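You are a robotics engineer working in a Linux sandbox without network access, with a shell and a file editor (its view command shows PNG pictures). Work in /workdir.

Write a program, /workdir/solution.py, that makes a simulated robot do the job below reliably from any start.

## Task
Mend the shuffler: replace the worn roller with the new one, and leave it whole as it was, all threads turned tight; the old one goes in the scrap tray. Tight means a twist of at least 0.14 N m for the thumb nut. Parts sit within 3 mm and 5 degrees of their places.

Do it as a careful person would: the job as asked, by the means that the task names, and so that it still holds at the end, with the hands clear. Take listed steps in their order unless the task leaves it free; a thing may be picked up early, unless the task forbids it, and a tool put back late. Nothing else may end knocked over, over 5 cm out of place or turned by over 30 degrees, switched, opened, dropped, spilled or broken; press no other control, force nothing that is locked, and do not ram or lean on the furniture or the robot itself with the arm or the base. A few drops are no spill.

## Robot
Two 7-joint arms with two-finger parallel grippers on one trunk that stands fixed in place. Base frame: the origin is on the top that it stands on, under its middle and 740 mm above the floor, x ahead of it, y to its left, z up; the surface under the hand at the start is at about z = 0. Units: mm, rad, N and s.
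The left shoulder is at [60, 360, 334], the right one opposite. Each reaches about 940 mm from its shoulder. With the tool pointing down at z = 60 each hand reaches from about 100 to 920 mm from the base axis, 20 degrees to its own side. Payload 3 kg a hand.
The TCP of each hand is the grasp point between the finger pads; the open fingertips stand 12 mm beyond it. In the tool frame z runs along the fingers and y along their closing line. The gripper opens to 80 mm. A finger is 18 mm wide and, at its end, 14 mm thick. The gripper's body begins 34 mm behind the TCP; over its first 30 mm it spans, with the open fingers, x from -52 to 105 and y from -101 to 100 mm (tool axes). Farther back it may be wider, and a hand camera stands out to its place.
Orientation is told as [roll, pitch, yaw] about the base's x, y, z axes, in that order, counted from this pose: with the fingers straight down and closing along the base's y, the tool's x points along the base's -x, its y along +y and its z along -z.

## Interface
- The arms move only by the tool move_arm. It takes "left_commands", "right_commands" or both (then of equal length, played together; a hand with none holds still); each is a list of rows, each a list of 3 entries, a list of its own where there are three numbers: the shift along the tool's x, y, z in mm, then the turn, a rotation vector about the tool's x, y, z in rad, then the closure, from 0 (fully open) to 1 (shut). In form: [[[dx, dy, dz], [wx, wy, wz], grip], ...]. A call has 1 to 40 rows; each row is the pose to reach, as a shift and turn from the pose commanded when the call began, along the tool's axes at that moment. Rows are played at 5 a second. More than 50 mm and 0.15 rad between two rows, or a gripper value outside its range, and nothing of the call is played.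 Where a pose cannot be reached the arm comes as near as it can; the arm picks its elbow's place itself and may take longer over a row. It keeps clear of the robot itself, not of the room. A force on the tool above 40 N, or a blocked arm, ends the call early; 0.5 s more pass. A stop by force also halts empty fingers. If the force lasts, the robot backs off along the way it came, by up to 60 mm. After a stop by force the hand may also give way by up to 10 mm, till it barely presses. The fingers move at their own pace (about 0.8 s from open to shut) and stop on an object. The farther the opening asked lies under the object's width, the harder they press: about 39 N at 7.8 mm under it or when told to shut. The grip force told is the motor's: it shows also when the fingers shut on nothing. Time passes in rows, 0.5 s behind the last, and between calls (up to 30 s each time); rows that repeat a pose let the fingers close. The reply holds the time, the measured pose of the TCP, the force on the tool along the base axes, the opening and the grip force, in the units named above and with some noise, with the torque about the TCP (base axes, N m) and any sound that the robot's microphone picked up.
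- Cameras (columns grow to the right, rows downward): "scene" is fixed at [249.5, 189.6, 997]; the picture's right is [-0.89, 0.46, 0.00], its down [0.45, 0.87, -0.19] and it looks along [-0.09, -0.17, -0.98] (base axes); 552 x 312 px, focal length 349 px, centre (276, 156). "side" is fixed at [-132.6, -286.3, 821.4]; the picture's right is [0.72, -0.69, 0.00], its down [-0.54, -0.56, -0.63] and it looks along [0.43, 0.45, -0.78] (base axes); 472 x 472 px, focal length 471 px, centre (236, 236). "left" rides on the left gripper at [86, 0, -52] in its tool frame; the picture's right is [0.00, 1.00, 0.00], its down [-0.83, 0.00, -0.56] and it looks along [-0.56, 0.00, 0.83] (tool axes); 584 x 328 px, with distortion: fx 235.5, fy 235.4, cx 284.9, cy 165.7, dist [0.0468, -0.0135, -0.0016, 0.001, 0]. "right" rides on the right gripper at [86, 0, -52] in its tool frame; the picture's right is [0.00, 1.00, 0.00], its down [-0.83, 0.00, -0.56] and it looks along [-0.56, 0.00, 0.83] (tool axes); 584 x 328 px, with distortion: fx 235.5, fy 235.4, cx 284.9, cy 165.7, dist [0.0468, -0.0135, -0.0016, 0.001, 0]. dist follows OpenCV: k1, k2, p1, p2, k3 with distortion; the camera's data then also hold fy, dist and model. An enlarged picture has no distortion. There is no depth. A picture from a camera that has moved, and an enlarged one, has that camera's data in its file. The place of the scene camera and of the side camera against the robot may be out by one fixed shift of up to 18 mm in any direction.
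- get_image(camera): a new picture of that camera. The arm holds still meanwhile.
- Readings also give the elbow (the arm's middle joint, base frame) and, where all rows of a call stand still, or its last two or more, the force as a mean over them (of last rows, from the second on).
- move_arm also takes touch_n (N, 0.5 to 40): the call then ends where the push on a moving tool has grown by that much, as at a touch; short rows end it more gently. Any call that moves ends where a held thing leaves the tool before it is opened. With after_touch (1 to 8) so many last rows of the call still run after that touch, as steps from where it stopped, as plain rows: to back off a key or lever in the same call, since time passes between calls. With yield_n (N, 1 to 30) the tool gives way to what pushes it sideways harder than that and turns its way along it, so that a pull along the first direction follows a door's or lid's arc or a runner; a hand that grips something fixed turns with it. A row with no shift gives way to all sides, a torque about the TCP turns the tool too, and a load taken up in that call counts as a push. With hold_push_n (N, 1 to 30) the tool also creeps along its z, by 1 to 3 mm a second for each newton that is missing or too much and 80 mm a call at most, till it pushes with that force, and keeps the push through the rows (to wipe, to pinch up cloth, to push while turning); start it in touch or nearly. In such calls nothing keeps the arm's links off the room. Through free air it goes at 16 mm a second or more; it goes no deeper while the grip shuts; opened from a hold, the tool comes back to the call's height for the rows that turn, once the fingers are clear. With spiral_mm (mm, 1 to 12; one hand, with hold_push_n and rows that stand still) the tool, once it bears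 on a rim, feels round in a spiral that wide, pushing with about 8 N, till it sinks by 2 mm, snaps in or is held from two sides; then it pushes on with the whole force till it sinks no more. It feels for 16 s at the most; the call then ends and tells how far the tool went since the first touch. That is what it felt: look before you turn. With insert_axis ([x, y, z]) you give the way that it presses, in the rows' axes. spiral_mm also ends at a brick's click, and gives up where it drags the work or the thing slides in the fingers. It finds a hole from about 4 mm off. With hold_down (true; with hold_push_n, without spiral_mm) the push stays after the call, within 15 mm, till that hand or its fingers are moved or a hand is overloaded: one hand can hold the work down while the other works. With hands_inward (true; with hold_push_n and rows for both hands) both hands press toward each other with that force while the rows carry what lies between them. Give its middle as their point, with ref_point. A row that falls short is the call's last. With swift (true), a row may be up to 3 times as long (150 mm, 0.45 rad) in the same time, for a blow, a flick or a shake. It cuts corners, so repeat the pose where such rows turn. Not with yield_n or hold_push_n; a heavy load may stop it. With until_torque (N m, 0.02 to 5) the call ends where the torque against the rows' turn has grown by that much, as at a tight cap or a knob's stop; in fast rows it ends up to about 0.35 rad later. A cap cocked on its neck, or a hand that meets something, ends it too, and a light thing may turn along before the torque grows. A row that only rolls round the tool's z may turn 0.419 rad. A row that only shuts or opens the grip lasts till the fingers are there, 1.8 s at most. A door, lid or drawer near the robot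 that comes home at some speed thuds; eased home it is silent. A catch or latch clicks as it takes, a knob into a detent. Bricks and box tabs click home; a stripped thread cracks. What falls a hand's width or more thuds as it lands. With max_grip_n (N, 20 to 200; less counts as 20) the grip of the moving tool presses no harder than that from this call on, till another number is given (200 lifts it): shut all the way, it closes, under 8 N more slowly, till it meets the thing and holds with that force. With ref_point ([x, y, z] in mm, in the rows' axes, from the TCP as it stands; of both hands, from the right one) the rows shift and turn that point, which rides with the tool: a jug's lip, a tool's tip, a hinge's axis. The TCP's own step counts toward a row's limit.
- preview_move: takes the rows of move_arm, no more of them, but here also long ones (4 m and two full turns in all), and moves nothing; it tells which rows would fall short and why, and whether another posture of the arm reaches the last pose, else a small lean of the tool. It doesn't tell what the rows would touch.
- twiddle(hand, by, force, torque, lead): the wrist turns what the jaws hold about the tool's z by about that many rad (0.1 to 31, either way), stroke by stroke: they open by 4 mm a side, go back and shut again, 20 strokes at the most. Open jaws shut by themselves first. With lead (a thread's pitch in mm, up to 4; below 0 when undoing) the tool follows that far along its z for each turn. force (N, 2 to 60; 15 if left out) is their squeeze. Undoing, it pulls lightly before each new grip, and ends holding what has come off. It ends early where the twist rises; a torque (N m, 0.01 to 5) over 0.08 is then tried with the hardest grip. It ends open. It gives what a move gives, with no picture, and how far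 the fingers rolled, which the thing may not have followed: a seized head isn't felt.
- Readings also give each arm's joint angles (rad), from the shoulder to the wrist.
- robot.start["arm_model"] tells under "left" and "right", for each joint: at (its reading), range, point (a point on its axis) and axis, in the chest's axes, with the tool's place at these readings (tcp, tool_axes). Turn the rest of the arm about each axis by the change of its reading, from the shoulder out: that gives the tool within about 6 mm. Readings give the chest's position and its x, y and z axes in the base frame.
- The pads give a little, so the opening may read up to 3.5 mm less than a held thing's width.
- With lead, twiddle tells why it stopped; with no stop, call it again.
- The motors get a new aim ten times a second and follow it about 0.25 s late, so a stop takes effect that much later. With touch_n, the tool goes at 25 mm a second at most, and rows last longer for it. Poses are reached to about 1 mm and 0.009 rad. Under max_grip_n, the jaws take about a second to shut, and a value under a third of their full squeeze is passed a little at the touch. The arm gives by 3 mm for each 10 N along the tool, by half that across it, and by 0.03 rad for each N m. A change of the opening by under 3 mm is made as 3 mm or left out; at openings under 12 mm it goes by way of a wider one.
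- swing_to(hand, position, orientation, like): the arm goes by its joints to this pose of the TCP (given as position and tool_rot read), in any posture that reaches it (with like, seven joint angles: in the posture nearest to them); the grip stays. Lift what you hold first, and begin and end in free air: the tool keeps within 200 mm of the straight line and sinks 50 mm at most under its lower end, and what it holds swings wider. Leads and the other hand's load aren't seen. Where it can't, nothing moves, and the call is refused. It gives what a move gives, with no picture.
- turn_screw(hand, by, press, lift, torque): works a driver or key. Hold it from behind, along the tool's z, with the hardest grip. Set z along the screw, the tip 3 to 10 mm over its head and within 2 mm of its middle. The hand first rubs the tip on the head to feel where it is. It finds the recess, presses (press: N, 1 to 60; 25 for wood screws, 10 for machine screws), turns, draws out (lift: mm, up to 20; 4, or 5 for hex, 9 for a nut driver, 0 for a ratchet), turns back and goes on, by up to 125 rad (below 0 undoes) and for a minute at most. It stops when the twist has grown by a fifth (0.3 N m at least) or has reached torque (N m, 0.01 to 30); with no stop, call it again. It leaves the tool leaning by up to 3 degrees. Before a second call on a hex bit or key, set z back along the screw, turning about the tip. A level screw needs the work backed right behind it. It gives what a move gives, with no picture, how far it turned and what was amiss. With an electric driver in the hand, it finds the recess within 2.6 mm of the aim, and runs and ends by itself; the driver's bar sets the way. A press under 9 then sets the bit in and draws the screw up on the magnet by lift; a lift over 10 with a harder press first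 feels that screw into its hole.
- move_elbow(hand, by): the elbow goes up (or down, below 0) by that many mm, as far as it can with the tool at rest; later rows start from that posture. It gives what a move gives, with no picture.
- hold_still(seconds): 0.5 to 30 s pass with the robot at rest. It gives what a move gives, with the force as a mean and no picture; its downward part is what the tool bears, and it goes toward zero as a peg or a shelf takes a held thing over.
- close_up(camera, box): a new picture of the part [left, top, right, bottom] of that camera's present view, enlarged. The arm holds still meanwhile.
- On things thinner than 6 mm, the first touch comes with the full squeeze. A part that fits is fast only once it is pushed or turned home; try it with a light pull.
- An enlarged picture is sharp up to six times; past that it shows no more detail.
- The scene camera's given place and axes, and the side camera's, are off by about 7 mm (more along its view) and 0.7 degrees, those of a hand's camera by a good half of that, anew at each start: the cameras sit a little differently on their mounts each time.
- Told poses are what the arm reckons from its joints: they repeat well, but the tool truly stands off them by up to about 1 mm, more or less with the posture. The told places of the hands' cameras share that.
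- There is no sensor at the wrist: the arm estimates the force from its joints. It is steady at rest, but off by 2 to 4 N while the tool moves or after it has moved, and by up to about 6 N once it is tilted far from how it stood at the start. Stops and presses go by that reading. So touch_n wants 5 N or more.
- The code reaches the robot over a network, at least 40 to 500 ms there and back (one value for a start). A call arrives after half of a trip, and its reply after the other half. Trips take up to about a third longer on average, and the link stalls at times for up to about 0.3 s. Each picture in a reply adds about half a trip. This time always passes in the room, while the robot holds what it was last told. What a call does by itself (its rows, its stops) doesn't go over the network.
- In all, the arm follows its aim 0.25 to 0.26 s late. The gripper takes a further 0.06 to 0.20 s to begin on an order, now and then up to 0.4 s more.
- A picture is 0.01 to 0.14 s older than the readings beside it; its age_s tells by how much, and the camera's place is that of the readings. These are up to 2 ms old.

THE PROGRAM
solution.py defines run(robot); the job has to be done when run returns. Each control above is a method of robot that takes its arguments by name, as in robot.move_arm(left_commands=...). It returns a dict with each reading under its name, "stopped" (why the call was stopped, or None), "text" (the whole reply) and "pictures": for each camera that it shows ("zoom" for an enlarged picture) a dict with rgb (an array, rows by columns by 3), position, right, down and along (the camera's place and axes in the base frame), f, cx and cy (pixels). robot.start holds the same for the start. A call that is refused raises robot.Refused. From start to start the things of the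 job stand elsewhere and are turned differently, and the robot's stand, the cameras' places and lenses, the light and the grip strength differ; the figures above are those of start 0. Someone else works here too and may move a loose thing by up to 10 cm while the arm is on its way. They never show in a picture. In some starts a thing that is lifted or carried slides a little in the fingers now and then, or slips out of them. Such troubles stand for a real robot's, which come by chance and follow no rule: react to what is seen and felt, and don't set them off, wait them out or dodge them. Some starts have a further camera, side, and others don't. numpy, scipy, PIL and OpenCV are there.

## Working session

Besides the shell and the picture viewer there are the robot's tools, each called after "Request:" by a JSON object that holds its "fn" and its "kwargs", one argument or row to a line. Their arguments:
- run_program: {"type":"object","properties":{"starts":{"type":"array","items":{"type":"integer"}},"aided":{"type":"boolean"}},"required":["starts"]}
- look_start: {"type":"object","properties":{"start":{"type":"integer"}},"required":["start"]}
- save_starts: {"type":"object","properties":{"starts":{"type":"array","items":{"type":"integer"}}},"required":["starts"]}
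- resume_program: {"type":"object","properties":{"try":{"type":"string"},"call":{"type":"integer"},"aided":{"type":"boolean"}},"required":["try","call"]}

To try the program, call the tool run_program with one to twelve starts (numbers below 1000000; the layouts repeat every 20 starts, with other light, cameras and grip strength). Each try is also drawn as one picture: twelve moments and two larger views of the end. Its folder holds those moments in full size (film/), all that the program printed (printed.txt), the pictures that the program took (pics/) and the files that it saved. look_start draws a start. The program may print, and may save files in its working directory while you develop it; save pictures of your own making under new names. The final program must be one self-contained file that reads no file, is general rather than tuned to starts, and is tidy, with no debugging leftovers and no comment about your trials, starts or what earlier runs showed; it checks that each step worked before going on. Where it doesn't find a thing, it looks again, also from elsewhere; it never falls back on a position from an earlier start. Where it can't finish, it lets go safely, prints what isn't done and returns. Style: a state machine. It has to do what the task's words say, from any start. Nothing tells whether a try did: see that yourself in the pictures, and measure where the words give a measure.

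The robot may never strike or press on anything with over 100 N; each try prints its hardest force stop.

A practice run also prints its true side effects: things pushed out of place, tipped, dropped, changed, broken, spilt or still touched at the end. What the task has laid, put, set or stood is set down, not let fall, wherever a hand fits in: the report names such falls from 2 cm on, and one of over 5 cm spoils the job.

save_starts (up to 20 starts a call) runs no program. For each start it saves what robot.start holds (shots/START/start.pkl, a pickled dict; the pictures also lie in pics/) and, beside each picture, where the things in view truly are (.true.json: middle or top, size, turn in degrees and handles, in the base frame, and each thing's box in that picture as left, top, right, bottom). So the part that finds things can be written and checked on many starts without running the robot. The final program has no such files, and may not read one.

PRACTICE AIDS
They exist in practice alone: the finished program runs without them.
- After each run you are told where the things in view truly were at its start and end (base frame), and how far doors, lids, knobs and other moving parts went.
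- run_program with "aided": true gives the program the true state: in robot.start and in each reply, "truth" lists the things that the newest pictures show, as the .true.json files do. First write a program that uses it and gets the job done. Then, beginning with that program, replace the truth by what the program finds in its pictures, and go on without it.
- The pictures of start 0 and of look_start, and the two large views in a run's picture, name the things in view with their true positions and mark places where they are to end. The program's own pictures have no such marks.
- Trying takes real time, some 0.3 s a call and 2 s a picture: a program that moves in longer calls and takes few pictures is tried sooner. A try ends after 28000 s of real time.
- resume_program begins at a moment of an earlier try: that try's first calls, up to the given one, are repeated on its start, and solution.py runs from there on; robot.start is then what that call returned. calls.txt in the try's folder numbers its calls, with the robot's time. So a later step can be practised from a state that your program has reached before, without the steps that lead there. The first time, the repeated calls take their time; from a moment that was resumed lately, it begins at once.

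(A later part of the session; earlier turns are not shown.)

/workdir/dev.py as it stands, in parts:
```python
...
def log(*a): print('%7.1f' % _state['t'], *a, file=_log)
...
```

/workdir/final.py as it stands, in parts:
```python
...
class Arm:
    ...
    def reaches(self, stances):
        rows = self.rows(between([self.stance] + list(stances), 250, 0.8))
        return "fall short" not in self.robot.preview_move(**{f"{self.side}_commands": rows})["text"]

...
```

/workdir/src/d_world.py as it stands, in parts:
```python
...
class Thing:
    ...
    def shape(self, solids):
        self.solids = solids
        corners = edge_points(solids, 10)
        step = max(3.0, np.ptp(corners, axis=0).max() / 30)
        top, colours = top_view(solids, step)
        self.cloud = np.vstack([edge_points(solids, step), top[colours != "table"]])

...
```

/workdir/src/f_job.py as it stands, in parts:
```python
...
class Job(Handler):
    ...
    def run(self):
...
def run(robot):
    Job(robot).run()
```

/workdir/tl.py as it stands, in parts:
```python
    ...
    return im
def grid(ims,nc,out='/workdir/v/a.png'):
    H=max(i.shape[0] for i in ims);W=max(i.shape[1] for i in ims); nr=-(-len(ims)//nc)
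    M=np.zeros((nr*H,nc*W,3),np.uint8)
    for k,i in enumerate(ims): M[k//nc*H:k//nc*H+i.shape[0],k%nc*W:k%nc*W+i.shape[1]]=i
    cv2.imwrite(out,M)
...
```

```bash
cd /workdir && cat > lg.sh <<'EOF'
#!/bin/bash
# usage: lg.sh run from to  (times)
awk -v a=${2:-0} -v b=${3:-99999} '$1+0>=a && $1+0<=b' /workdir/runs/$1/log.txt | sed -e "s/{'right_commands': //; s/move_arm/mv/; s/'//g; s/stopped in row \([0-9]*\) (right hand): the force on the tool changed by as much as was asked; the commanded pose now lies on the rows line, as far along as the tool got/TOUCH/; s/STOP stopped in row.*//; s/right hand would fall short: //; s/no clear posture reaches.*//; s/  */ /g" | cut -c1-${4:-210}
EOF
chmod +x lg.sh; ./lg.sh 013_start0 17 330 | grep -v "mv [0-9]*} " | head -70
```

```text
 18.2 truth roller rest [296, 302, 11] -112/0
 18.2 search cream 0.69 [568.9 22.6 0. 0. 0. -89.1] 0.4s
 18.2 fit001 ? g pics 2 share 0.95 [555.8 24.5 8.8 1.1 0.6 -89.1] d [ -2.09 -13.01 8.77 1.08 0.59 -0.02] 0.0s
 23.4 search red 0.92 [300.3 185.8 0. 0. 0. -83.2] 0.2s
 23.4 search red 0.94 [304.9 181.1 0. 0. 0. -82.9] 0.2s
 23.4 search red 0.21 [327.6 207.2 0. 0. 0. 16.6] 0.2s
 23.4 search blue 0.71 [ 187.3 -151.6 0. 0. 0. -89.7] 0.2s
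 23.4 search blue 0.00 None 0.0s
 23.4 search blue 0.00 None 0.0s
 23.4 search orange 0.00 None 0.0s
 23.4 search orange 0.91 [288.9 302.3 19. 0. 0. 68.4] 0.1s
 23.4 search orange 0.98 [ 292.8 296.9 19. 0. 0. -111.4] 0.2s
 23.4 == CALIBRATE
 28.7 fit002 shuffler calibrate pics 1 share 0.90 [305.8 173.9 7.6 -0.1 -0.1 -83.2] d [ 7.25 0.01 7.62 -0.09 -0.06 -0.29] 0.1s
 34.7 fit003 shuffler calibrate pics 1 share 0.95 [303.5 181.5 7.6 -0.1 0.1 -83.2] d [-7.76 -1.4 7.64 -0.08 0.09 0.03] 0.2s
 34.7 preview row 6, 7, 8 (row 6: the arm would meet the robots body; short by 1.0 mm and 0.995 rad; another posture of the arm reaches the last pose)
 34.7 preview row 6, 7, 8 (row 6: the arm would meet the robots body; short by 0.0 mm and 0.75 rad; another posture of the arm reaches the last pose)
 34.7 preview row 6, 7, 8 (row 6: the arm would meet the robots body; short by 0.0 mm and 0.698 rad; another posture of the arm reaches the last pose)
 34.7 preview row 7, 8, 9, 10 (row 7: the arm would meet the robots body; short by 0.0 mm and 0.681 rad; another posture of the arm reaches the last pose)
 34.7 preview row 5, 6, 7 (row 5: the arm would meet the robots body; short by 3.0 mm and 1.484 rad; another posture of the arm reaches the last pose)
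 34.7 preview row 5, 6, 7 (row 5: the arm would meet the robots body; short by 1.0 mm and 1.222 rad; another posture of the arm reaches the last pose)
 34.7 preview row 5, 6, 7 (row 5: the arm would meet the robots body; short by 0.0 mm and 1.152 rad; another posture of the arm reaches the last pose)
 34.7 preview row 6, 7, 8, 9 (row 6: the arm would meet the robots body; short by 0.0 mm and 1.134 rad; another posture of the arm reaches the last pose)
 34.7 preview row 6, 7 (row 6: the arm would meet the robots body; short by 2.0 mm and 1.134 rad; another posture of the arm reaches the last pose)
 34.7 preview row 6, 7 (row 6: the arm would meet the robots body; short by 0.0 mm and 0.838 rad; another posture of the arm reaches the last pose)
 34.7 preview row 6, 7 (row 6: the arm would meet the robots body; short by 0.0 mm and 0.75 rad; another posture of the arm reaches the last pose)
 34.7 preview row 7, 8, 9 (row 7: the arm would meet the robots body; short by 0.0 mm and 0.75 rad; another posture of the arm reaches the last pose)
 34.7 preview row 6, 7, 8 (row 6: the arm would meet the other arm; short by 1.0 mm and 1.169 rad; another posture of the arm reaches the last pose)
 34.7 preview row 6, 7, 8 (row 6: the arm would meet the robots body; short by 0.0 mm and 0.838 rad; another posture of the arm reaches the last pose)
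 34.7 preview row 6, 7, 8 (row 6: the arm would meet the robots body; short by 0.0 mm and 0.733 rad; another posture of the arm reaches the last pose)
 34.7 preview row 7, 8, 9, 10 (row 7: the arm would meet the robots body; short by 0.0 mm and 0.681 rad; another posture of the arm reaches the last pose)
 34.7 preview row 5, 6 (row 5: the arm would meet the robots body; short by 4.0 mm and 1.536 rad; another posture of the arm reaches the last pose)
 34.7 preview row 5, 6 (row 5: the arm would meet the robots body; short by 1.0 mm and 1.257 rad; another posture of the arm reaches the last pose)
 34.7 preview row 5, 6 (row 5: the arm would meet the robots body; short by 1.0 mm and 1.169 rad; another posture of the arm reaches the last pose)
 34.7 preview row 6, 7, 8 (row 6: the arm would meet the robots body; short by 1.0 mm and 1.169 rad; another posture of the arm reaches the last pose)
 34.7 preview row 6, 7, 8 (row 6: the arm would meet the robots body; short by 1.0 mm and 1.03 rad; another posture of the arm reaches the last pose)
 34.7 preview row 6, 7, 8 (row 6: the arm would meet the robots body; short by 0.0 mm and 0.803 rad; another posture of the arm reaches the last pose)
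 34.7 preview row 6, 7, 8 (row 6: the arm would meet the robots body; short by 0.0 mm and 0.733 rad; another posture of the arm reaches the last pose)
 34.7 preview row 7, 8, 9, 10 (row 7: the arm would meet the robots body; short by 0.0 mm and 0.716 rad; another posture of the arm reaches the last pose)
 34.7 preview row 6, 7, 8 (row 6: the arm would meet the robots body; short by 2.0 mm and 0.855 rad; another posture of the arm reaches the last pose)
 34.7 preview row 6, 7, 8 (row 6: the arm would meet the robots body; short by 1.0 mm and 0.698 rad; another posture of the arm reaches the last pose)
 34.7 preview row 6, 7, 8 (row 6: the arm would meet the robots body; short by 0.0 mm and 0.698 rad; another posture of the arm reaches the last pose)
 34.7 preview row 7, 8, 9, 10 (row 7: the arm would meet the robots body; short by 0.0 mm and 0.681 rad; another posture of the arm reaches the last pose)
 34.7 preview row 6, 7, 8 (row 6: the arm would meet the robots body; short by 4.0 mm and 1.152 rad; another posture of the arm reaches the last pose)
 34.7 preview row 6, 7, 8 (row 6: the arm would meet the robots body; short by 1.0 mm and 0.855 rad; another posture of the arm reaches the last pose)
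 34.7 preview row 6, 7, 8 (row 6: the arm would meet the robots body; short by 1.0 mm and 0.768 rad; another posture of the arm reaches the last pose)
 34.7 preview row 7, 8, 9, 10 (row 7: the arm would meet the robots body; short by 1.0 mm and 0.75 rad; another posture of the arm reaches the last pose)
 34.7 preview row 6, 7 (row 6: the arm would meet the robots body; short by 2.0 mm and 0.803 rad; another posture of the arm reaches the last pose)
 34.7 preview row 6, 7 (row 6: the arm would meet the robots body; short by 1.0 mm and 0.576 rad; another posture of the arm reaches the last pose)
 34.7 preview row 6, 7 (row 6: the arm would meet the robots body; short by 0.0 mm and 0.593 rad; another posture of the arm reaches the last pose)
 34.7 preview row 7, 8 (row 7: the arm would meet the robots body; short by 0.0 mm and 0.611 rad; another posture of the arm reaches the last pose)
 34.7 preview row 6, 7, 8 (row 6: the arm would meet the robots body; short by 1.0 mm and 1.396 rad; another posture of the arm reaches the last pose)
 34.7 preview row 6, 7, 8 (row 6: the arm would meet the robots body; short by 1.0 mm and 1.134 rad; another posture of the arm reaches the last pose)
 34.7 preview row 6, 7, 8 (row 6: the arm would meet the robots body; short by 0.0 mm and 1.03 rad; another posture of the arm reaches the last pose)
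 34.7 preview row 7, 8, 9, 10 (row 7: the arm would meet the robots body; short by 0.0 mm and 0.995 rad; another posture of the arm reaches the last pose)
 34.7 preview row 5, 6, 7 (row 5: the arm would meet the robots body; short by 1.0 mm and 1.484 rad; another posture of the arm reaches the last pose)
 34.7 preview row 5, 6, 7 (row 5: the arm would meet the robots body; short by 1.0 mm and 1.257 rad; another posture of the arm reaches the last pose)
 34.7 preview row 5, 6, 7 (row 5: the arm would meet the robots body; short by 1.0 mm and 1.169 rad; another posture of the arm reaches the last pose)
 34.7 preview row 6, 7, 8, 9 (row 6: the arm would meet the robots body; short by 1.0 mm and 1.169 rad; another posture of the arm reaches the last pose)
 34.7 preview row 5, 6, 7 (row 5: the arm would meet the robots body; short by 4.0 mm and 1.309 rad; another posture of the arm reaches the last pose)
 34.7 preview row 5, 6, 7 (row 5: the arm would meet the robots body; short by 2.0 mm and 1.169 rad; another posture of the arm reaches the last pose)
 34.7 preview row 5, 6, 7 (row 5: the arm would meet the robots body; short by 0.0 mm and 1.152 rad; another posture of the arm reaches the last pose)
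 34.7 preview row 6, 7, 8, 9 (row 6: the arm would meet the robots body; short by 0.0 mm and 1.134 rad; another posture of the arm reaches the last pose)
 34.7 preview row 5, 6, 7 (row 5: the arm would meet the other arm; short by 8.0 mm and 1.71 rad; 
 34.7 preview row 5, 6, 7 (row 5: the arm would meet the robots body; short by 4.0 mm and 1.361 rad; 
 34.7 preview row 5, 6, 7 (row 5: the arm would meet the robots body; short by 3.0 mm and 1.257 rad; 
 34.7 preview row 6, 7, 8, 9 (row 6: the arm would meet the robots body; short by 3.0 mm and 1.257 rad; 
 34.7 preview row 6, 7, 8 (row 6: the arm would meet the robots body; short by 3.0 mm and 1.204 rad; another posture of the arm reaches the last pose)
 34.7 preview row 6, 7, 8 (row 6: the arm would meet the robots body; short by 1.0 mm and 0.96 rad; another posture of the arm reaches the last pose)
 34.7 preview row 6, 7, 8 (row 6: the arm would meet the robots body; short by 0.0 mm and 0.925 rad; another posture of the arm reaches the last pose)
```

```bash
cd /workdir && sed -i 's/| cut -c1-${4:-210}/| awk '"'"'\/preview\/{n++; if(n<=2)print; next} {if(n>2)print "   ("n" previews)"; n=0; print}'"'"' | cut -c1-${4:-210}/' lg.sh; ./lg.sh 013_start0 23.5 130 | head -60; ./lg.sh 013_start0 130 1400 | grep -E "!!|==|previews" | tr '\n' ';' | cut -c1-2500
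```

```text
 27.4 #18 mv 7} -> [297.9, 210.3, 191.9] [-0.005, -0.007, 1.703] F [1.7, 1.4, 0.6] w 79.9 0.1 el [167, -197, 596] 
 28.7 fit002 shuffler calibrate pics 1 share 0.90 [305.8 173.9 7.6 -0.1 -0.1 -83.2] d [ 7.25 0.01 7.62 -0.09 -0.06 -0.29] 0.1s
 33.4 #22 mv 15} -> [331.3, 176.9, 193.1] [-0.003, -0.002, 0.131] F [1.4, 0.2, 1.8] w 79.9 0.1 el [150, -204, 606] 
 34.7 fit003 shuffler calibrate pics 1 share 0.95 [303.5 181.5 7.6 -0.1 0.1 -83.2] d [-7.76 -1.4 7.64 -0.08 0.09 0.03] 0.2s
 34.7 preview row 6, 7, 8 (row 6: the arm would meet the robots body; short by 1.0 mm and 0.995 rad; another posture of the arm reaches the last pose)
 34.7 preview row 6, 7, 8 (row 6: the arm would meet the robots body; short by 0.0 mm and 0.75 rad; another posture of the arm reaches the last pose)
   (100 previews)
 68.7 #126 mv 9} -> [323.3, 162.2, 192.4] [-0.001, 0.0, -0.653] F [1.1, 1.6, 1.3] w 79.9 0.0 el [138, -211, 614] 
 70.0 fit004 shuffler calibrate pics 1 share 0.97 [306.5 184. 7.5 0. 0.1 -83.2] d [-2.13 3.31 7.54 0.01 0.13 -0.02] 0.2s
 70.0 preview row 6, 7, 8 (row 6: the arm would meet the robots body; short by 2.0 mm and 1.484 rad; another posture of the arm reaches the last pose)
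 70.0 preview row 6, 7, 8 (row 6: the arm would meet the robots body; short by 0.0 mm and 1.222 rad; another posture of the arm reaches the last pose)
   (240 previews)
 70.0 !! calibrate Retry(there is no clear way there)
 70.0 == CALIBRATE
   (4 previews); 168.5 == UNSCREW; 168.5 == REACH_ROUND thumb nut; 376.9 == LAY;   (4 previews); 390.7 == UNSCREW; 390.7 == REACH_ROUND thumb nut; 408.2 !! reach_round Retry(the shuffler is not where it was); 408.2 !! unscrew Retry(the shuffler is not where it was); 408.2 == UNSCREW; 408.2 == REACH_ROUND thumb nut; 603.8 == LAY;   (4 previews); 615.0 == UNSCREW; 615.0 == OPEN; 615.0 == REACH_ROUND card feeder; 641.8 == LAY; 653.4 == SCRAP; 659.3 == REACH_ROUND worn roller; 694.2 == LAY; 700.5 !! lay Retry(the place for the worn roller has changed); 700.5 !! scrap Retry(the place for the worn roller has changed); 700.5 == SCRAP; 710.1 == LAY; 714.4 !! lay Retry(the place for the worn roller has changed); 714.4 !! scrap Retry(the place for the worn roller has changed); 714.4 == SCRAP; 718.5 == LAY; 728.8 == FIT_ROLLER; 728.8 == REACH_ROUND new roller;   (4 previews);   (32 previews); 744.4 !! reach_round Retry(there is no clear way there); 744.4 !! fit_roller Retry(there is no clear way there); 744.4 == FIT_ROLLER; 744.4 == REACH_ROUND new roller;   (4 previews); 782.9 == SEAT shuffler;   (4 previews); 811.6 == CLOSE; 811.6 == REACH_ROUND card feeder; 838.6 == SEAT shuffler; 869.5 == SCREW; 869.5 == REACH_ROUND thumb nut; 892.1 == SEAT shuffler; 1094.9 == SCREW; 1094.9 == REACH_ROUND thumb nut;   (4 previews); 1143.5 == SEAT shuffler;   (4 previews); 1351.8 == SCREW; 1351.8 == LEAVE;
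```

```bash
cd /workdir && ./lg.sh 013_start0 150 420 230 | grep -vE "mv [0-9]+\} .* el \[[-0-9, ]*\] $" | head -50
```

```text
 156.4 fit006 shuffler calibrate pics 1 share 0.95 [303.2 177.3 7.4 -0.1 0. -83.2] d [ 6.24 -4. 7.42 -0.07 0. 0. ] 0.2s
 162.6 fit007 shuffler calibrate pics 1 share 0.91 [309.9 173.9 7.7 -0. -0.1 -83.2] d [ 4.2 6.23 7.74 -0.04 -0.06 -0. ] 0.2s
 168.5 fit008 shuffler calibrate pics 1 share 0.95 [313.5 180.4 7.7 0.1 -0.1 -83.1] d [-6.03 4.35 7.74 0.13 -0.08 0.08] 0.2s
 168.5 fit009 shuffler calibrate pics 4 share 0.95 [308.3 178.8 0.1 0. -0.1 -83.1] d [ 0.92 -5.36 0.09 0.02 -0.05 0. ] mount [-2.32 -1.04 8.62 -0.12 -0.17 -0.15] 0.8s
 168.5 == UNSCREW
 168.5 == REACH_ROUND thumb nut
 173.1 fit010 shuffler confirm pics 1 share 0.95 [308.3 179.1 0.1 0. -0. -83.1] d [-0.23 -0.03 0.03 -0. 0.02 -0.01] 0.1s
 179.1 fit011 shuffler confirm pics 1 share 0.92 [308.3 178.8 0. 0. 0. -83.1] d [ 0.28 0.05 -0.09 0.01 0.02 -0. ] 0.1s
 179.1 fit012 shuffler confirm pics 2 share 0.93 [308.3 178.9 -0.1 -0. -0. -83.1] d [-0.07 -0.08 -0.16 -0.02 -0.04 0.01] 0.2s
 185.2 fit013 shuffler confirm pics 1 share 0.90 [308. 178.9 -0. 0. -0. -83.1] d [-0.09 -0.24 0.12 0.01 -0.01 -0.06] 0.1s
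 185.2 fit014 shuffler confirm pics 3 share 0.93 [308.2 178.9 -0.1 -0. -0. -83.1] d [ 0.07 0.17 -0.06 -0.03 -0.01 0.09] 0.2s
 186.9 feel from err [ 0.4 -0.05 20.27 0. -0. -0.01]
 188.7 #403 mv 5, touch_n: 7.0} -> [251.0, 172.0, 102.4] [0.002, -0.002, 2.22] F [2.4, 0.4, 1.8] w 37.8 0.1 el [181, -189, 585] 
 188.7 feel end err [ 0.4 0.15 -0.33 0. -0. 0. ]
 188.7 grip [ 0. 0. 23.8 0. 0. -150. ] 38 0.0
 260.1 #404 twiddle {hand: right, by: -31, force: 20, lead: -1.0} -> [249.2, 171.1, 103.7] [0.0, -0.002, -1.08] F [0.5, 1.6, 1.6] w 34.9 0.1 el [287, -235, 533] >> fingers rolled: -15.551 | strokes: 7 
 331.3 #405 twiddle {hand: right, by: -31, force: 20, lead: -1.0} -> [249.2, 170.8, 106.8] [0.01, 0.002, -1.082] F [1.2, 0.4, 3.2] w 33.1 0.0 el [290, -240, 533] >> fingers rolled: -15.708 | strokes: 6 
 374.5 #406 twiddle {hand: right, by: -31, force: 20, lead: -1.0} -> [249.4, 170.4, 112.7] [0.007, 0.011, -1.088] F [2.2, 2.1, -0.2] w 20.9 19.8 el [290, -244, 534] >> fingers rolled: -9.425 | strokes: 4 | stopped: it has come off
 376.9 == LAY
 376.9 preview row 6, 7, 8 (row 6: joint 7 at its end (1 is at the shoulder); short by 20.0 mm and 2.426 rad; another posture of the arm reaches the last po
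 376.9 preview row 6, 7, 8 (row 6: joint 2, 7 at its end (1 is at the shoulder); short by 5.0 mm and 2.339 rad; another posture of the arm reaches the last 
   (4 previews)
 385.7 feel from err [ 0.1 0.8 17.1 0. -0. -0. ]
 387.7 #416 mv 6, touch_n: 5.0} -> [359.8, -40.3, 22.8] [0.002, 0.0, 2.049] F [1.5, 0.3, 2.3] w 20.9 38.4 el [257, -277, 581] >> TOUCH 
 387.7 feel end err [-0.2 -0.3 4. 0. 0. -0.01]
 390.7 == UNSCREW
 390.7 == REACH_ROUND thumb nut
 395.2 truth card shuffler [312, 131, 46] -83/0; card feeder [307, 177, 90] -83/0; feed roller [304, 202, 69] -83/11; thumb nut [359, -40, 12] -108/0; thumb nut [364, 185, 91] -83/0; worn roller [310, 153, 69] -83/11
 395.2 fit015 shuffler confirm pics 1 share 0.92 [307.1 177.9 -0. -0. -0. -82.7] d [ 0.79 -1.19 0.04 -0. -0.01 0.4 ] 0.1s
 401.1 fit016 shuffler confirm pics 1 share 0.95 [307. 178.1 0.2 -0. -0. -82.6] d [-0.21 -0.01 0.2 -0.02 -0.05 0.03] 0.1s
 401.1 fit017 shuffler confirm pics 2 share 0.94 [307.1 178. 0. -0. -0. -82.6] d [ 0.13 0.02 -0.12 0.01 -0. -0. ] 0.1s
 408.2 fit018 shuffler confirm pics 1 share 0.64 [307.2 175.4 1.2 0. -0.2 -82.7] d [ 2.57 -0.23 1.17 0.02 -0.15 -0.09] 0.1s
 408.2 !! reach_round Retry(the shuffler is not where it was)
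 408.2 !! unscrew Retry(the shuffler is not where it was)
 408.2 == UNSCREW
 408.2 == REACH_ROUND thumb nut
 412.3 fit019 shuffler confirm pics 1 share 0.89 [307.1 177.9 0.1 -0. -0. -82.6] d [ 0.11 -0.03 0.1 -0.02 -0.03 -0.01] 0.1s
 418.2 fit020 shuffler confirm pics 1 share 0.94 [306.9 178.3 0. -0. -0.1 -82.6] d [-0.43 -0.15 -0.12 -0.03 -0.06 0.01] 0.1s
 418.2 fit021 shuffler confirm pics 2 share 0.92 [306.9 178.2 -0.1 -0. -0.1 -82.6] d [ 0.13 0.06 -0.17 -0.01 -0.01 0.02] 0.1s
```

```bash
cd /workdir && ./lg.sh 013_start0 782 1100 330 | grep -vE "mv [0-9]+\} .* el \[[-0-9, ]*\] $|preview"
```

```text
 782.9 == SEAT shuffler
 788.0 truth new roller [331, 167, 186] -111/38; roller rest [296, 303, 11] -111/0
 788.0 fit052 shuffler confirm pics 1 share 0.98 [307.1 178.1 0. -0. -0.1 -82.6] d [-0.07 -0.16 -0.05 -0.02 -0.09 0.09] 0.1s
 795.0 truth new roller [315, 204, 186] -21/39
 795.0 fit053 shuffler confirm pics 1 share 0.98 [307.1 178.1 0.2 -0. -0. -82.6] d [ 0.07 -0.03 0.16 -0.02 -0.02 0.03] 0.1s
 795.0 fit054 shuffler confirm pics 2 share 0.97 [307.1 178.1 0.1 -0. -0.1 -82.6] d [-0.05 0. -0.09 -0.01 -0.05 -0.02] 0.1s
 796.8 fit055 new roller seat pics 1 share 0.97 [ 314.9 204.3 193.5 179.8 -0.4 -110.8] d [-0.35 0.16 -0.98 -0.02 0.41 -0.32] 0.0s
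 802.0 truth new roller [309, 154, 104] -82/39
 802.0 fit056 shuffler confirm pics 1 share 0.82 [306.7 178.1 -0.1 -0. -0. -82.7] d [-0.04 -0.37 -0.24 -0.01 -0.03 -0.05] 0.1s
 802.0 fit057 shuffler confirm pics 3 share 0.91 [307.1 178.2 -0.2 -0. -0.1 -82.7] d [-0.01 0.37 -0.01 0.01 -0.04 0.01] 0.1s
 803.9 fit058 new roller seat pics 1 share 0.97 [ 308.9 154.1 110.1 180. 0.4 -172.7] d [ 0.44 0.3 0.2 -0.03 0.18 -0.12] 0.0s
 806.3 feel from err [ 0.36 0.39 17.21 0. -0. -0. ]
 809.0 #640 mv 9, touch_n: 5.0} -> [309.5, 153.5, 75.5] [-0.002, -0.009, 0.119] F [-0.5, 0.8, 2.6] w 20.9 39.4 el [342, -274, 475] >> TOUCH 
 809.0 feel end err [-0.64 0.09 4.21 -0. 0. -0. ]
 811.6 == CLOSE
 811.6 == REACH_ROUND card feeder
 816.4 truth new roller [309, 153, 69] -83/34
 816.4 fit059 card feeder confirm pics 1 share 0.99 [ 360.3 -240.1 -0. -0. -0. -82. ] d [-0.09 0.35 -0.04 -0.01 -0.01 0.62] 0.1s
 822.2 fit060 card feeder confirm pics 1 share 1.00 [ 360.2 -239.7 0.2 -0. 0. -82.1] d [-0.36 -0.06 0.21 -0.01 0. -0.04] 0.1s
 822.2 fit061 card feeder confirm pics 2 share 0.99 [ 360.3 -240. -0.1 -0. -0. -82.1] d [ 0.24 0.05 -0.31 -0.01 -0.01 -0. ] 0.1s
 830.4 fit062 card feeder confirm pics 1 share 0.99 [ 360.4 -239.2 0.1 0. 0. -82. ] d [-0.68 0.23 0.27 0.04 0.01 0.07] 0.1s
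 830.4 fit063 card feeder confirm pics 3 share 0.98 [ 360.3 -239.8 0.1 -0. 0. -82.1] d [ 0.51 -0.19 -0.05 -0.08 0.03 -0.1 ] 0.1s
 832.0 feel from err [-0.48 -0.51 20.01 0. 0. 0. ]
 833.8 #657 mv 5, touch_n: 7.0} -> [353.6, -187.1, 21.5] [0.002, 0.0, 0.14] F [0.5, 2.0, 0.5] w 35.6 0.0 el [132, -178, 595] 
 833.8 feel end err [0.62 0.09 0.01 0. 0. 0. ]
 833.8 grip [-53.1 0. 21.4 0. -0. 90. ] 36 0.0
 835.4 feel from err [ 0. 0. -22. 0. 0. 0.]
 837.4 #659 mv 6, touch_n: 12.0} -> [353.1, -186.3, 43.9] [0.002, 0.0, 0.14] F [0.6, 0.6, 0.2] w 11.9 39.1 el [120, -201, 613] 
 837.4 feel end err [-0.4 0.8 0.3 0. 0. -0. ]
 838.6 == SEAT shuffler
 844.4 truth card feeder [340, 128, 183] -82/0
 844.4 fit064 shuffler confirm pics 1 share 0.99 [307. 178.3 0. 0. -0. -82.6] d [-0.09 -0.09 0.17 0. -0.04 0.08] 0.1s
 850.2 truth card feeder [354, 213, 186] 8/0
 850.2 fit065 shuffler confirm pics 1 share 0.95 [306.9 178. 0.3 -0. 0. -82.7] d [ 0.21 -0.08 0.25 -0.01 0.01 -0.08] 0.1s
 850.2 fit066 shuffler confirm pics 2 share 0.86 [306.9 178.2 0.2 0. -0. -82.6] d [-0.16 0.03 -0.09 0.01 -0.01 0.06] 0.1s
 852.0 fit067 card feeder seat pics 1 share 0.95 [ 300. 206.6 192.1 -179.8 -0.2 -82.1] d [ 0. 0.16 0.25 0.07 -0.02 -0.35] 0.1s
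 858.9 truth card feeder [307, 177, 131] -82/0
 858.9 fit068 shuffler confirm pics 1 share 0.70 [307.3 178.4 0. -0. -0.1 -82.7] d [-0.12 0.41 -0.15 -0.02 -0.07 -0.06] 0.1s
 858.9 fit069 shuffler confirm pics 3 share 0.77 [307. 178.3 0.2 0. -0. -82.6] d [ 0.04 -0.36 0.16 0.04 0.05 0.04] 0.1s
 860.7 fit070 card feeder seat pics 1 share 0.95 [ 299.9 231.6 137.9 179.7 0.1 -172.4] d [-0.05 0.29 -0.17 -0.04 -0.08 -0.1 ] 0.1s
 863.2 feel from err [ 0.52 0.43 23.33 0.01 0. -0. ]
 866.6 #679 mv 12, touch_n: 5.0} -> [300.6, 230.8, 96.5] [-0.005, 0.0, 0.122] F [0.1, 1.9, 1.1] w 11.9 38.8 el [72, -102, 535] >> TOUCH 
 866.6 feel end err [-0.09 0.23 3.73 -0.01 -0. 0. ]
 869.5 == SCREW
 869.5 == REACH_ROUND thumb nut
 873.8 fit071 thumb nut confirm pics 1 share 0.78 [359.9 -40.2 -0. 0. -0. -89.7] d [-0.15 0.16 -0.01 0.01 -0. 2.92] 0.0s
 879.6 fit072 thumb nut confirm pics 1 share 0.90 [360.2 -40. 0. -0. -0. -97.4] d [-0.17 0.27 0.01 -0.01 -0. -7.71] 0.0s
 879.6 fit073 thumb nut confirm pics 2 share 0.79 [360.1 -40. 0.3 -0. 0. -79.8] d [ 0.01 -0.1 0.34 0. 0.01 17.58] 0.0s
 884.6 fit074 thumb nut confirm pics 1 share 0.96 [359.9 -40.9 0.6 0. -0. -72.6] d [ 0.85 -0.3 0.29 0.01 -0.02 7.19] 0.0s
 884.6 fit075 thumb nut confirm pics 3 share 0.94 [359.9 -40.2 0.1 -0. -0. -82.5] d [-0.64 0.15 -0.51 -0.03 -0.02 -9.88] 0.0s
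 886.1 feel from err [ 0. -0.56 19.58 -0. 0. -0. ]
 887.6 #696 mv 4, touch_n: 7.0} -> [359.7, -40.4, 23.9] [-0.003, 0.003, 1.7] F [0.6, 1.8, 1.6] w 38.2 0.0 el [108, -144, 575] 
 887.6 feel end err [-0.2 -0.16 -0.02 -0. 0. -0. ]
 887.6 grip [ 0. 0. 23.8 0. -0. 180. ] 38 0.0
 889.0 feel from err [ 0. 0. -22. 0. 0. 0.]
 891.0 #698 mv 6, touch_n: 12.0} -> [359.6, -39.9, 45.6] [0.002, 0.0, 1.702] F [2.6, 1.7, -0.6] w 22.3 38.7 el [100, -161, 590] 
 891.0 feel end err [ 0.3 0.4 -0.4 0. 0. 0. ]
 892.1 == SEAT shuffler
 897.0 truth thumb nut [300, 206, 180] -108/0
 897.0 fit076 shuffler confirm pics 1 share 0.95 [307.2 178. 0.1 -0. -0. -82.5] d [ 0.3 0.19 -0.08 -0.03 -0.03 0.08] 0.1s
 902.9 truth thumb nut [333, 181, 181] 163/0
 902.9 fit077 shuffler confirm pics 1 share 0.96 [306.7 178.2 0.4 -0.1 -0.1 -82.6] d [-0.28 -0.41 0.31 -0.09 -0.08 -0.03] 0.1s
 902.9 fit078 shuffler confirm pics 2 share 0.95 [307. 178. -0. -0.1 -0.1 -82.6] d [ 0.24 0.24 -0.41 0.01 -0.03 -0.04] 0.1s
 904.9 fit079 thumb nut seat pics 1 share 0.91 [ 332.7 181.1 193.9 179.9 -2.7 -172.3] d [-0.02 0.4 -1.16 -0.09 2.77 0. ] 0.0s
 910.9 truth thumb nut [250, 172, 126] -108/3
 910.9 fit080 shuffler confirm pics 1 share 0.72 [306.9 178.6 0. 0. -0. -82.5] d [-0.61 -0.09 0.01 0.03 -0.04 0.1 ] 0.2s
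 910.9 fit081 shuffler confirm pics 3 share 0.86 [307. 178.1 0.1 -0.1 -0.1 -82.6] d [ 0.53 0.05 0.13 -0.08 -0.06 -0.12] 0.2s
 913.0 fit082 thumb nut seat pics 1 share 0.70 [ 250. 171.7 137.2 -179.9 3.5 -83.1] d [-0.52 -0.47 0.85 0.09 -0.68 -0. ] 0.0s
 915.4 feel from err [ 0.66 -0.19 12.61 0.01 0. 0.01]
 917.5 #718 mv 7, touch_n: 5.0} -> [248.3, 170.1, 108.8] [-0.005, -0.037, 1.7] F [1.9, 3.0, -1.3] w 22.3 39.1 el [8, -139, 568] >> TOUCH 
 917.5 feel end err [-1.14 -0.09 3.61 -0.01 -0. 0. ]
 993.4 #719 twiddle {hand: right, by: 31, force: 20, lead: 1.0, torque: 0.22} -> [248.3, 170.1, 108.5] [-0.021, 0.026, -2.178] F [0.0, -0.5, 1.1] w 36.0 0.1 el [95, -165, 594] >> fingers rolled: 16.476 | strokes: 6 
 1053.6 #720 twiddle {hand: right, by: 31, force: 20, lead: 1.0, torque: 0.22} -> [248.2, 169.6, 106.5] [0.021, 0.003, -0.264] F [2.3, 1.8, 1.6] w 32.8 0.0 el [-46, -123, 532] >> fingers rolled: 16.93 | strokes: 6 
 1092.0 #721 twiddle {hand: right, by: 31, force: 20, lead: 1.0, torque: 0.22} -> [247.7, 168.9, 105.7] [-0.016, -0.01, 2.325] F [1.2, 0.7, 0.6] w 33.1 0.1 el [33, -144, 578] >> fingers rolled: 4.433 | strokes: 4 | stopped: the twist at the wrist rose to the torque asked for STOP the twist at the wrist rose to the torque asked f
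 1094.9 == SCREW
 1094.9 == REACH_ROUND thumb nut
 1099.1 truth card shuffler [311, 130, 46] -82/0; card feeder [305, 176, 90] -82/0; feed roller [302, 201, 69] -82/11; new roller [308, 152, 69] -82/34; thumb nut [248, 169, 91] -134/0
 1099.1 fit083 thumb nut confirm pics 1 share 0.72 [301.1 -80.2 0. 0. 0. 32.1] d [ 0.36 0.01 0.01 0. 0. -15.12] 0.0s
```

```bash
cd /workdir && ./lg.sh 013_start0 685 783 200 | grep -vE "mv [0-9]+\} .* el \[[-0-9, ]*\] $|feel"; echo; ./lg.sh 013_start12 0 1000 250 | grep -E "twiddle|!!|previews"
```

```text
 688.7 truth worn roller [170, -60, 111] -106/11
 688.7 fit035 scrap tray confirm pics 1 share 0.41 [ 226.3 -148.3 0.3 -0. -0. -88.4] d [-3.19 38.98 0.34 -0.01 -0.01 1.33] 0.0s
 690.5 truth worn roller [170, -60, 111] -105/11
 690.5 search blue 0.92 [ 189.7 -149.2 0. 0. 0. -91.6] 0.2s
 694.2 truth worn roller [173, -59, 111] -105/11
 694.2 fit036 scrap tray confirm pics 1 share 0.49 [ 215. -149. 1. -0. -0. -89.5] d [-0.93 25.23 1.03 -0.03 -0.04 2.15] 0.0s
 694.2 == LAY
 700.5 truth worn roller [215, -149, 64] 167/17
 700.5 fit037 scrap tray confirm pics 1 share 0.27 [ 217.5 -151.1 1.4 -0. 0. -89.5] d [ 2.09 2.52 0.4 -0.02 0.01 -0.01] 0.1s
 700.5 !! lay Retry(the place for the worn roller has changed)
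 700.5 !! scrap Retry(the place for the worn roller has changed)
 700.5 == SCRAP
 704.5 truth worn roller [304, -135, 113] 164/12
 704.5 fit038 scrap tray confirm pics 1 share 0.27 [ 211.3 -150.7 1. -0. 0. -89.5] d [ 1.71 -3.65 0.01 -0. 0. -0.04] 0.1s
 706.2 search blue 0.68 [ 207.1 -155.6 0. 0. 0. 91.6] 0.2s
 710.1 truth worn roller [299, -141, 111] 164/11
 710.1 fit039 scrap tray confirm pics 1 share 0.92 [ 206.5 -153.8 1.8 0.1 -0. 90.6] d [ 1.81 0.56 1.75 0.07 -0.01 -1.02] 0.1s
 710.1 == LAY
 714.4 truth worn roller [207, -154, 64] 167/16
 714.4 fit040 scrap tray confirm pics 1 share 0.76 [ 204.6 -151.1 2.1 -0. -0. 90.5] d [ 2.72 1.85 0.34 -0.01 -0.01 -0.1 ] 0.1s
 714.4 !! lay Retry(the place for the worn roller has changed)
 714.4 !! scrap Retry(the place for the worn roller has changed)
 714.4 == SCRAP
 718.5 truth worn roller [227, -85, 114] 169/23
 718.5 fit041 scrap tray confirm pics 1 share 0.84 [ 205.3 -149.2 2.5 0. -0. 90.6] d [ 4.59 1.12 0.73 0.03 -0.01 -0.03] 0.1s
 718.5 == LAY
 722.4 truth worn roller [206, -148, 64] 167/16
 722.4 fit042 scrap tray confirm pics 1 share 0.80 [ 204.5 -151.1 2.2 -0. -0. 90.5] d [-1.93 0.84 -0.26 -0. -0.02 -0.08] 0.1s
 722.4 fit043 scrap tray confirm pics 2 share 0.55 [ 204.5 -151.1 2.2 -0. -0. 90.5] d [-0.01 -0.01 -0.03 -0.01 -0.01 -0.01] 0.1s
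 726.1 #546 mv 6, touch_n: 5.0} -> [205.6, -148.1, 23.3] [0.0, 0.201, 1.306] F [0.9, 0.5, 2.1] w 20.5 39.1 el [-12, -180, 597] >> TOUCH 
 728.8 == FIT_ROLLER
 728.8 == REACH_ROUND new roller
 728.8 preview row 3 (row 3: the arm would meet the other arm; short by 11.0 mm and 0.0 rad; 
 728.8 preview row 4 (row 4: the arm would meet the other arm; short by 11.0 mm and 0.0 rad; 
   (4 previews)
 736.8 truth worn roller [205, -151, 15] 165/11
 736.8 fit044 new roller confirm pics 1 share 0.96 [ 296.2 301.6 18.7 0. -0. -111.2] d [-5.61 1.46 -0.26 0. 0. 0.26] 0.0s
 742.6 fit045 new roller confirm pics 1 share 0.97 [ 296.2 301.8 18.1 -0. 0. -111.1] d [-0.15 -0.05 -0.63 -0. 0. 0.05] 0.0s
 742.6 fit046 new roller confirm pics 2 share 0.97 [ 296.2 301.8 18.2 -0. 0. -111.1] d [-0.02 0.04 0.08 -0. 0. -0.02] 0.0s
 744.4 preview row 2, 3, 4 (row 2: the arm would meet the other arm; short by 24.0 mm and 0.227 rad; another posture of the arm reaches the last pose)
 744.4 preview row 3 (row 3: the arm would meet the other arm; short by 76.0 mm and 0.0 rad; another posture of the arm reaches the last pose)
   (32 previews)
 744.4 !! reach_round Retry(there is no clear way there)
 744.4 !! fit_roller Retry(there is no clear way there)
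 744.4 == FIT_ROLLER
 744.4 == REACH_ROUND new roller
 757.7 fit047 new roller confirm pics 1 share 0.99 [ 296.3 301.8 18. -0. -0. -111.1] d [-0.05 0.04 -0.22 -0. -0. 0.03] 0.0s
 757.7 preview row 5, 6, 7, 8 (row 5: the arm would meet the other arm; short by 5.0 mm and 3.019 rad; another posture of the arm reaches the last pose)
 757.7 preview row 5, 6, 7, 8 (row 5: the arm would meet the robots body; short by 2.0 mm and 2.199 rad; another posture of the arm reaches the last pose)
   (4 previews)
 764.7 fit048 new roller confirm pics 1 share 0.96 [ 296.1 301.6 18.3 0. 0. -111.2] d [ 0.28 -0.06 0.36 0.01 0. -0.1 ] 0.0s
 764.7 fit049 new roller confirm pics 2 share 0.97 [ 296.3 301.7 17.7 0. -0. -111.1] d [-0.24 0.1 -0.63 0. -0. 0.07] 0.0s
 766.3 preview row 2, 3, 4, 5 (row 2: the arm would meet the other arm; short by 3.0 mm and 0.14 rad; another posture of the arm reaches the last pose)
 774.9 fit050 new roller confirm pics 1 share 0.95 [ 296.6 301.9 18. -0. -0. -111.2] d [-0.28 0.19 0.32 -0.01 -0. -0.11] 0.0s
 774.9 fit051 new roller confirm pics 3 share 0.98 [ 296.3 301.9 17.9 0. -0. -111.1] d [ 0.14 -0.28 -0.11 0.06 0. 0.18] 0.0s
 778.0 #614 mv 4, touch_n: 7.0} -> [297.0, 304.1, 26.0] [-0.311, 0.0, -0.37] F [1.3, 0.5, 4.7] w 32.8 0.0 el [232, -85, 372] 
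 778.0 grip [-0. -0. 7. 0. -0. 90.] 33 -0.31
 781.3 #616 mv 6, touch_n: 12.0} -> [296.2, 304.3, 47.2] [-0.309, 0.0, -0.37] F [1.2, 1.8, 2.4] w 20.9 39.1 el [233, -88, 385] 
 782.9 == SEAT shuffler

   (28 previews)
 148.4 #76 twiddle {hand: right, by: -31, force: 20, lead: -1.0} -> [158.5, 104.6, 105.9] [0.002, -0.006, -0.825] F [0.7, 0.2, 1.2] w 34.9 0.1 el [268, -265, 567] >> fingers rolled: -15.708 | strokes: 6 
 221.6 #77 twiddle {hand: right, by: -31, force: 20, lead: -1.0} -> [157.9, 105.1, 109.2] [0.012, -0.007, -0.807] F [-1.0, -0.9, 0.7] w 32.9 0.2 el [277, -269, 560] >> fingers rolled: -15.708 | strokes: 6 
 252.3 #78 twiddle {hand: right, by: -31, force: 20, lead: -1.0} -> [157.3, 105.2, 115.6] [0.014, -0.005, -0.799] F [0.1, 0.0, -1.5] w 21.1 17.6 el [276, -273, 563] >> fingers rolled: -6.283 | strokes: 3 | stopped: it has come off its thread and is s
   (12 previews)
 356.4 #115 twiddle {hand: right, by: -31, force: 20, lead: -1.0} -> [190.1, 216.0, 102.4] [0.0, 0.0, 3.032] F [1.4, -1.1, 0.2] w 34.9 0.1 el [58, -138, 574] >> fingers rolled: -5.934 | strokes: 6 
 422.4 #116 twiddle {hand: right, by: -31, force: 20, lead: -1.0} -> [189.7, 216.1, 103.3] [-0.002, 0.014, 3.03] F [-1.6, 0.4, 0.2] w 32.9 0.0 el [4, -129, 559] >> fingers rolled: -6.283 | strokes: 6 
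 492.0 #117 twiddle {hand: right, by: -31, force: 20, lead: -1.0} -> [190.5, 216.0, 103.7] [-0.01, 0.012, 2.855] F [0.0, -1.2, -0.1] w 33.5 0.0 el [32, -134, 569] >> fingers rolled: -4.014 | strokes: 7 
 561.4 #118 twiddle {hand: right, by: -31, force: 20, lead: -1.0} -> [190.2, 216.1, 105.1] [-0.009, 0.016, 3.035] F [0.5, -0.5, 1.0] w 35.5 0.0 el [50, -139, 574] >> fingers rolled: -6.458 | strokes: 6 
 629.7 #119 twiddle {hand: right, by: -31, force: 20, lead: -1.0} -> [190.4, 215.9, 106.2] [-0.007, 0.016, 3.049] F [-0.5, -0.5, -0.1] w 34.9 0.0 el [69, -143, 577] >> fingers rolled: -6.283 | strokes: 6 
 693.4 #120 twiddle {hand: right, by: -31, force: 20, lead: -1.0} -> [190.1, 215.9, 107.7] [-0.01, 0.019, 3.056] F [-0.6, 0.0, -0.3] w 32.9 0.1 el [11, -134, 564] >> fingers rolled: -6.283 | strokes: 6 
 694.8 !! unscrew Retry(a thumb nut does not come off)
 783.5 #138 twiddle {hand: right, by: -31, force: 20, lead: -1.0} -> [189.7, 216.3, 108.5] [-0.01, 0.012, 2.865] F [-1.2, -0.7, -0.1] w 21.2 18.6 el [10, -134, 564] >> fingers rolled: -6.807 | strokes: 7 | stopped: it has come off its thread and is s
   (12 previews)
   (17 previews)
   (17 previews)
 977.3 !! reach_round Retry(the card feeder is not where it was)
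 977.3 !! close Retry(the card feeder is not where it was)
```

```bash
cd /workdir && ./lg.sh 013_start12 960 1085 250 | grep -vE "feel|preview" | tail -32; cat > ims.py <<'EOF'
import sys,cv2,numpy as np,glob
nc=int(sys.argv[1]); fs=[]; run=None
for a in sys.argv[2:]:
    if '_start' in a and '/' not in a: run=a
    elif a.isdigit(): fs.append((f'/workdir/runs/{run}/fit{int(a):03d}.jpg',run[-3:]+' '+a))
    else: fs.append((a,a[-18:]))
W=1500//nc; ims=[]
for f,l in fs:
    im=cv2.imread(f)
    if im is None: im=np.zeros((100,100,3),'u1')
    s=min(W/im.shape[1],W*.75/im.shape[0]); im=cv2.resize(im,None,fx=s,fy=s,interpolation=cv2.INTER_AREA); cv2.putText(im,l,(4,16),0,.55,(255,255,255),1,cv2.LINE_AA); ims.append(im)
H=max(i.shape[0] for i in ims); M=np.zeros((H*-(-len(ims)//nc),W*nc,3),'u1')
for k,i in enumerate(ims): M[k//nc*H:k//nc*H+i.shape[0],k%nc*W:k%nc*W+i.shape[1]]=i
cv2.imwrite('/workdir/v/a.png',M)
EOF
python3 ims.py 3 013_start0 35 36 37 38 40 18
```

```text
 1040.4 == REACH_ROUND thumb nut
 1043.6 #356 mv 10} -> [371.3, 21.0, 104.0] [0.0, 0.002, 1.29] F [-1.2, 0.1, 1.0] w 30.1 0.1 el [69, -167, 597] 
 1044.9 truth card feeder [174, 161, 90] -17/0
 1044.9 fit066 thumb nut confirm pics 1 share 0.77 [360. -20.7 -0. 0. -0. 5.9] d [ 0.18 -0.75 -0.02 0.01 -0. -8.21] 0.0s
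 1049.5 #360 mv 15} -> [402.2, -32.6, 103.3] [0.002, -0.002, -0.288] F [0.6, -0.5, 0.6] w 30.1 0.0 el [39, -139, 572] 
 1050.8 fit067 thumb nut confirm pics 1 share 0.52 [360.3 -20.6 -0. 0. -0. -3.7] d [ 0.39 0.06 -0. 0. -0.01 -9.58] 0.0s
 1050.8 fit068 thumb nut confirm pics 2 share 0.69 [360. -20.4 -0.6 0. -0. 3.2] d [-0.38 0.12 -0.54 0. -0. 6.86] 0.0s
 1052.8 #363 mv 2} -> [402.2, -32.6, 103.3] [0.002, -0.002, -0.286] F [0.7, -0.5, 0.6] w 38.0 0.1 el [39, -139, 572] 
 1056.7 #365 mv 14} -> [359.6, -20.5, 57.9] [0.002, 0.0, 1.105] F [-0.1, -1.2, 0.0] w 38.0 0.0 el [75, -150, 584] 
 1058.0 fit069 thumb nut confirm pics 1 share 1.00 [359.5 -20.9 -0.4 -0. 0. 8.1] d [-0.48 -0.39 0.2 -0.02 0. 4.94] 0.0s
 1058.0 fit070 thumb nut confirm pics 3 share 0.89 [359.7 -20.4 -0.9 -0. 0. 15.8] d [ 0.28 0.46 -0.5 -0. 0.03 7.74] 0.0s
 1059.8 #368 mv 2} -> [360.4, -20.0, 43.3] [0.002, 0.002, 1.328] F [-0.6, 0.9, 1.5] w 38.0 0.0 el [87, -146, 579] 
 1061.6 #369 mv 5, touch_n: 7.0} -> [359.3, -21.0, 22.6] [0.002, 0.002, 1.321] F [-0.6, 0.2, 1.4] w 38.0 0.1 el [94, -132, 564] 
 1061.6 grip [ 0. 0. 23.8 0. -0. 60. ] 38 0.0
 1063.4 #370 mv 2} -> [359.0, -21.1, 22.7] [0.001, 0.0, 1.316] F [-0.4, 0.8, 1.1] w 20.7 47.7 el [93, -132, 564] 
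 1065.4 #371 mv 6, touch_n: 12.0} -> [359.2, -21.7, 44.9] [0.001, 0.0, 1.316] F [0.9, -0.4, 1.3] w 20.2 48.3 el [86, -147, 580] 
 1066.6 #372 mv 2} -> [359.5, -21.4, 64.5] [0.001, 0.0, 1.316] F [-0.3, 0.6, 0.0] w 20.2 48.3 el [80, -161, 592] 
 1066.6 == SEAT shuffler
 1068.7 #374 mv 12} -> [354.0, -15.8, 191.9] [0.0, 0.0, 1.316] F [0.7, -1.0, -0.7] w 0.0 37.1 el [147, -348, 648] >> heard: thud | stopped in row 4 (right hand): the held thing left the tool; the commanded pose is now the measured one 
 1068.7 !! seat Retry(the thumb nut slipped out of the fingers)
 1068.7 !! screw Retry(the thumb nut slipped out of the fingers)
 1068.7 == SCREW
 1068.7 == REACH_ROUND thumb nut
 1071.0 #376 mv 5} -> [365.3, 27.5, 103.6] [0.001, 0.0, 1.316] F [-0.1, -0.7, 1.3] w 0.0 37.3 el [67, -166, 597] 
 1072.3 truth thumb nut [362, 1, 11] 165/90
 1072.3 fit071 thumb nut confirm pics 1 share 0.11 [360.9 -3.5 0. -0. -0. 5.6] d [ 9.47 9.22 0. -0. -0. -9.85] 0.0s
 1074.2 search brass 0.79 [362.1 0.9 0. 0. 0. -98.4] 0.2s
 1076.7 #382 mv 4} -> [372.2, 42.8, 102.9] [0.001, 0.0, 1.316] F [0.5, -1.8, -0.6] w 0.0 37.5 el [67, -156, 589] 
 1078.0 fit072 thumb nut confirm pics 1 share 0.32 [363.1 1.3 0. -0. -0. -99.7] d [-0.57 0.88 0.01 -0. -0. -1.24] 0.0s
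 1079.8 search brass 0.76 [363.2 0.9 0. 0. 0. 154.7] 0.2s
 1082.4 #388 mv 4} -> [374.2, 43.7, 102.7] [0.001, 0.0, 1.316] F [-0.6, -0.9, -0.7] w 0.0 37.2 el [69, -154, 588] 
 1083.7 fit073 thumb nut confirm pics 1 share 0.29 [363.4 1.9 0. 0. -0. 156.7] d [ 0.23 -0.98 0.03 0. -0. 2.03] 0.0s
```

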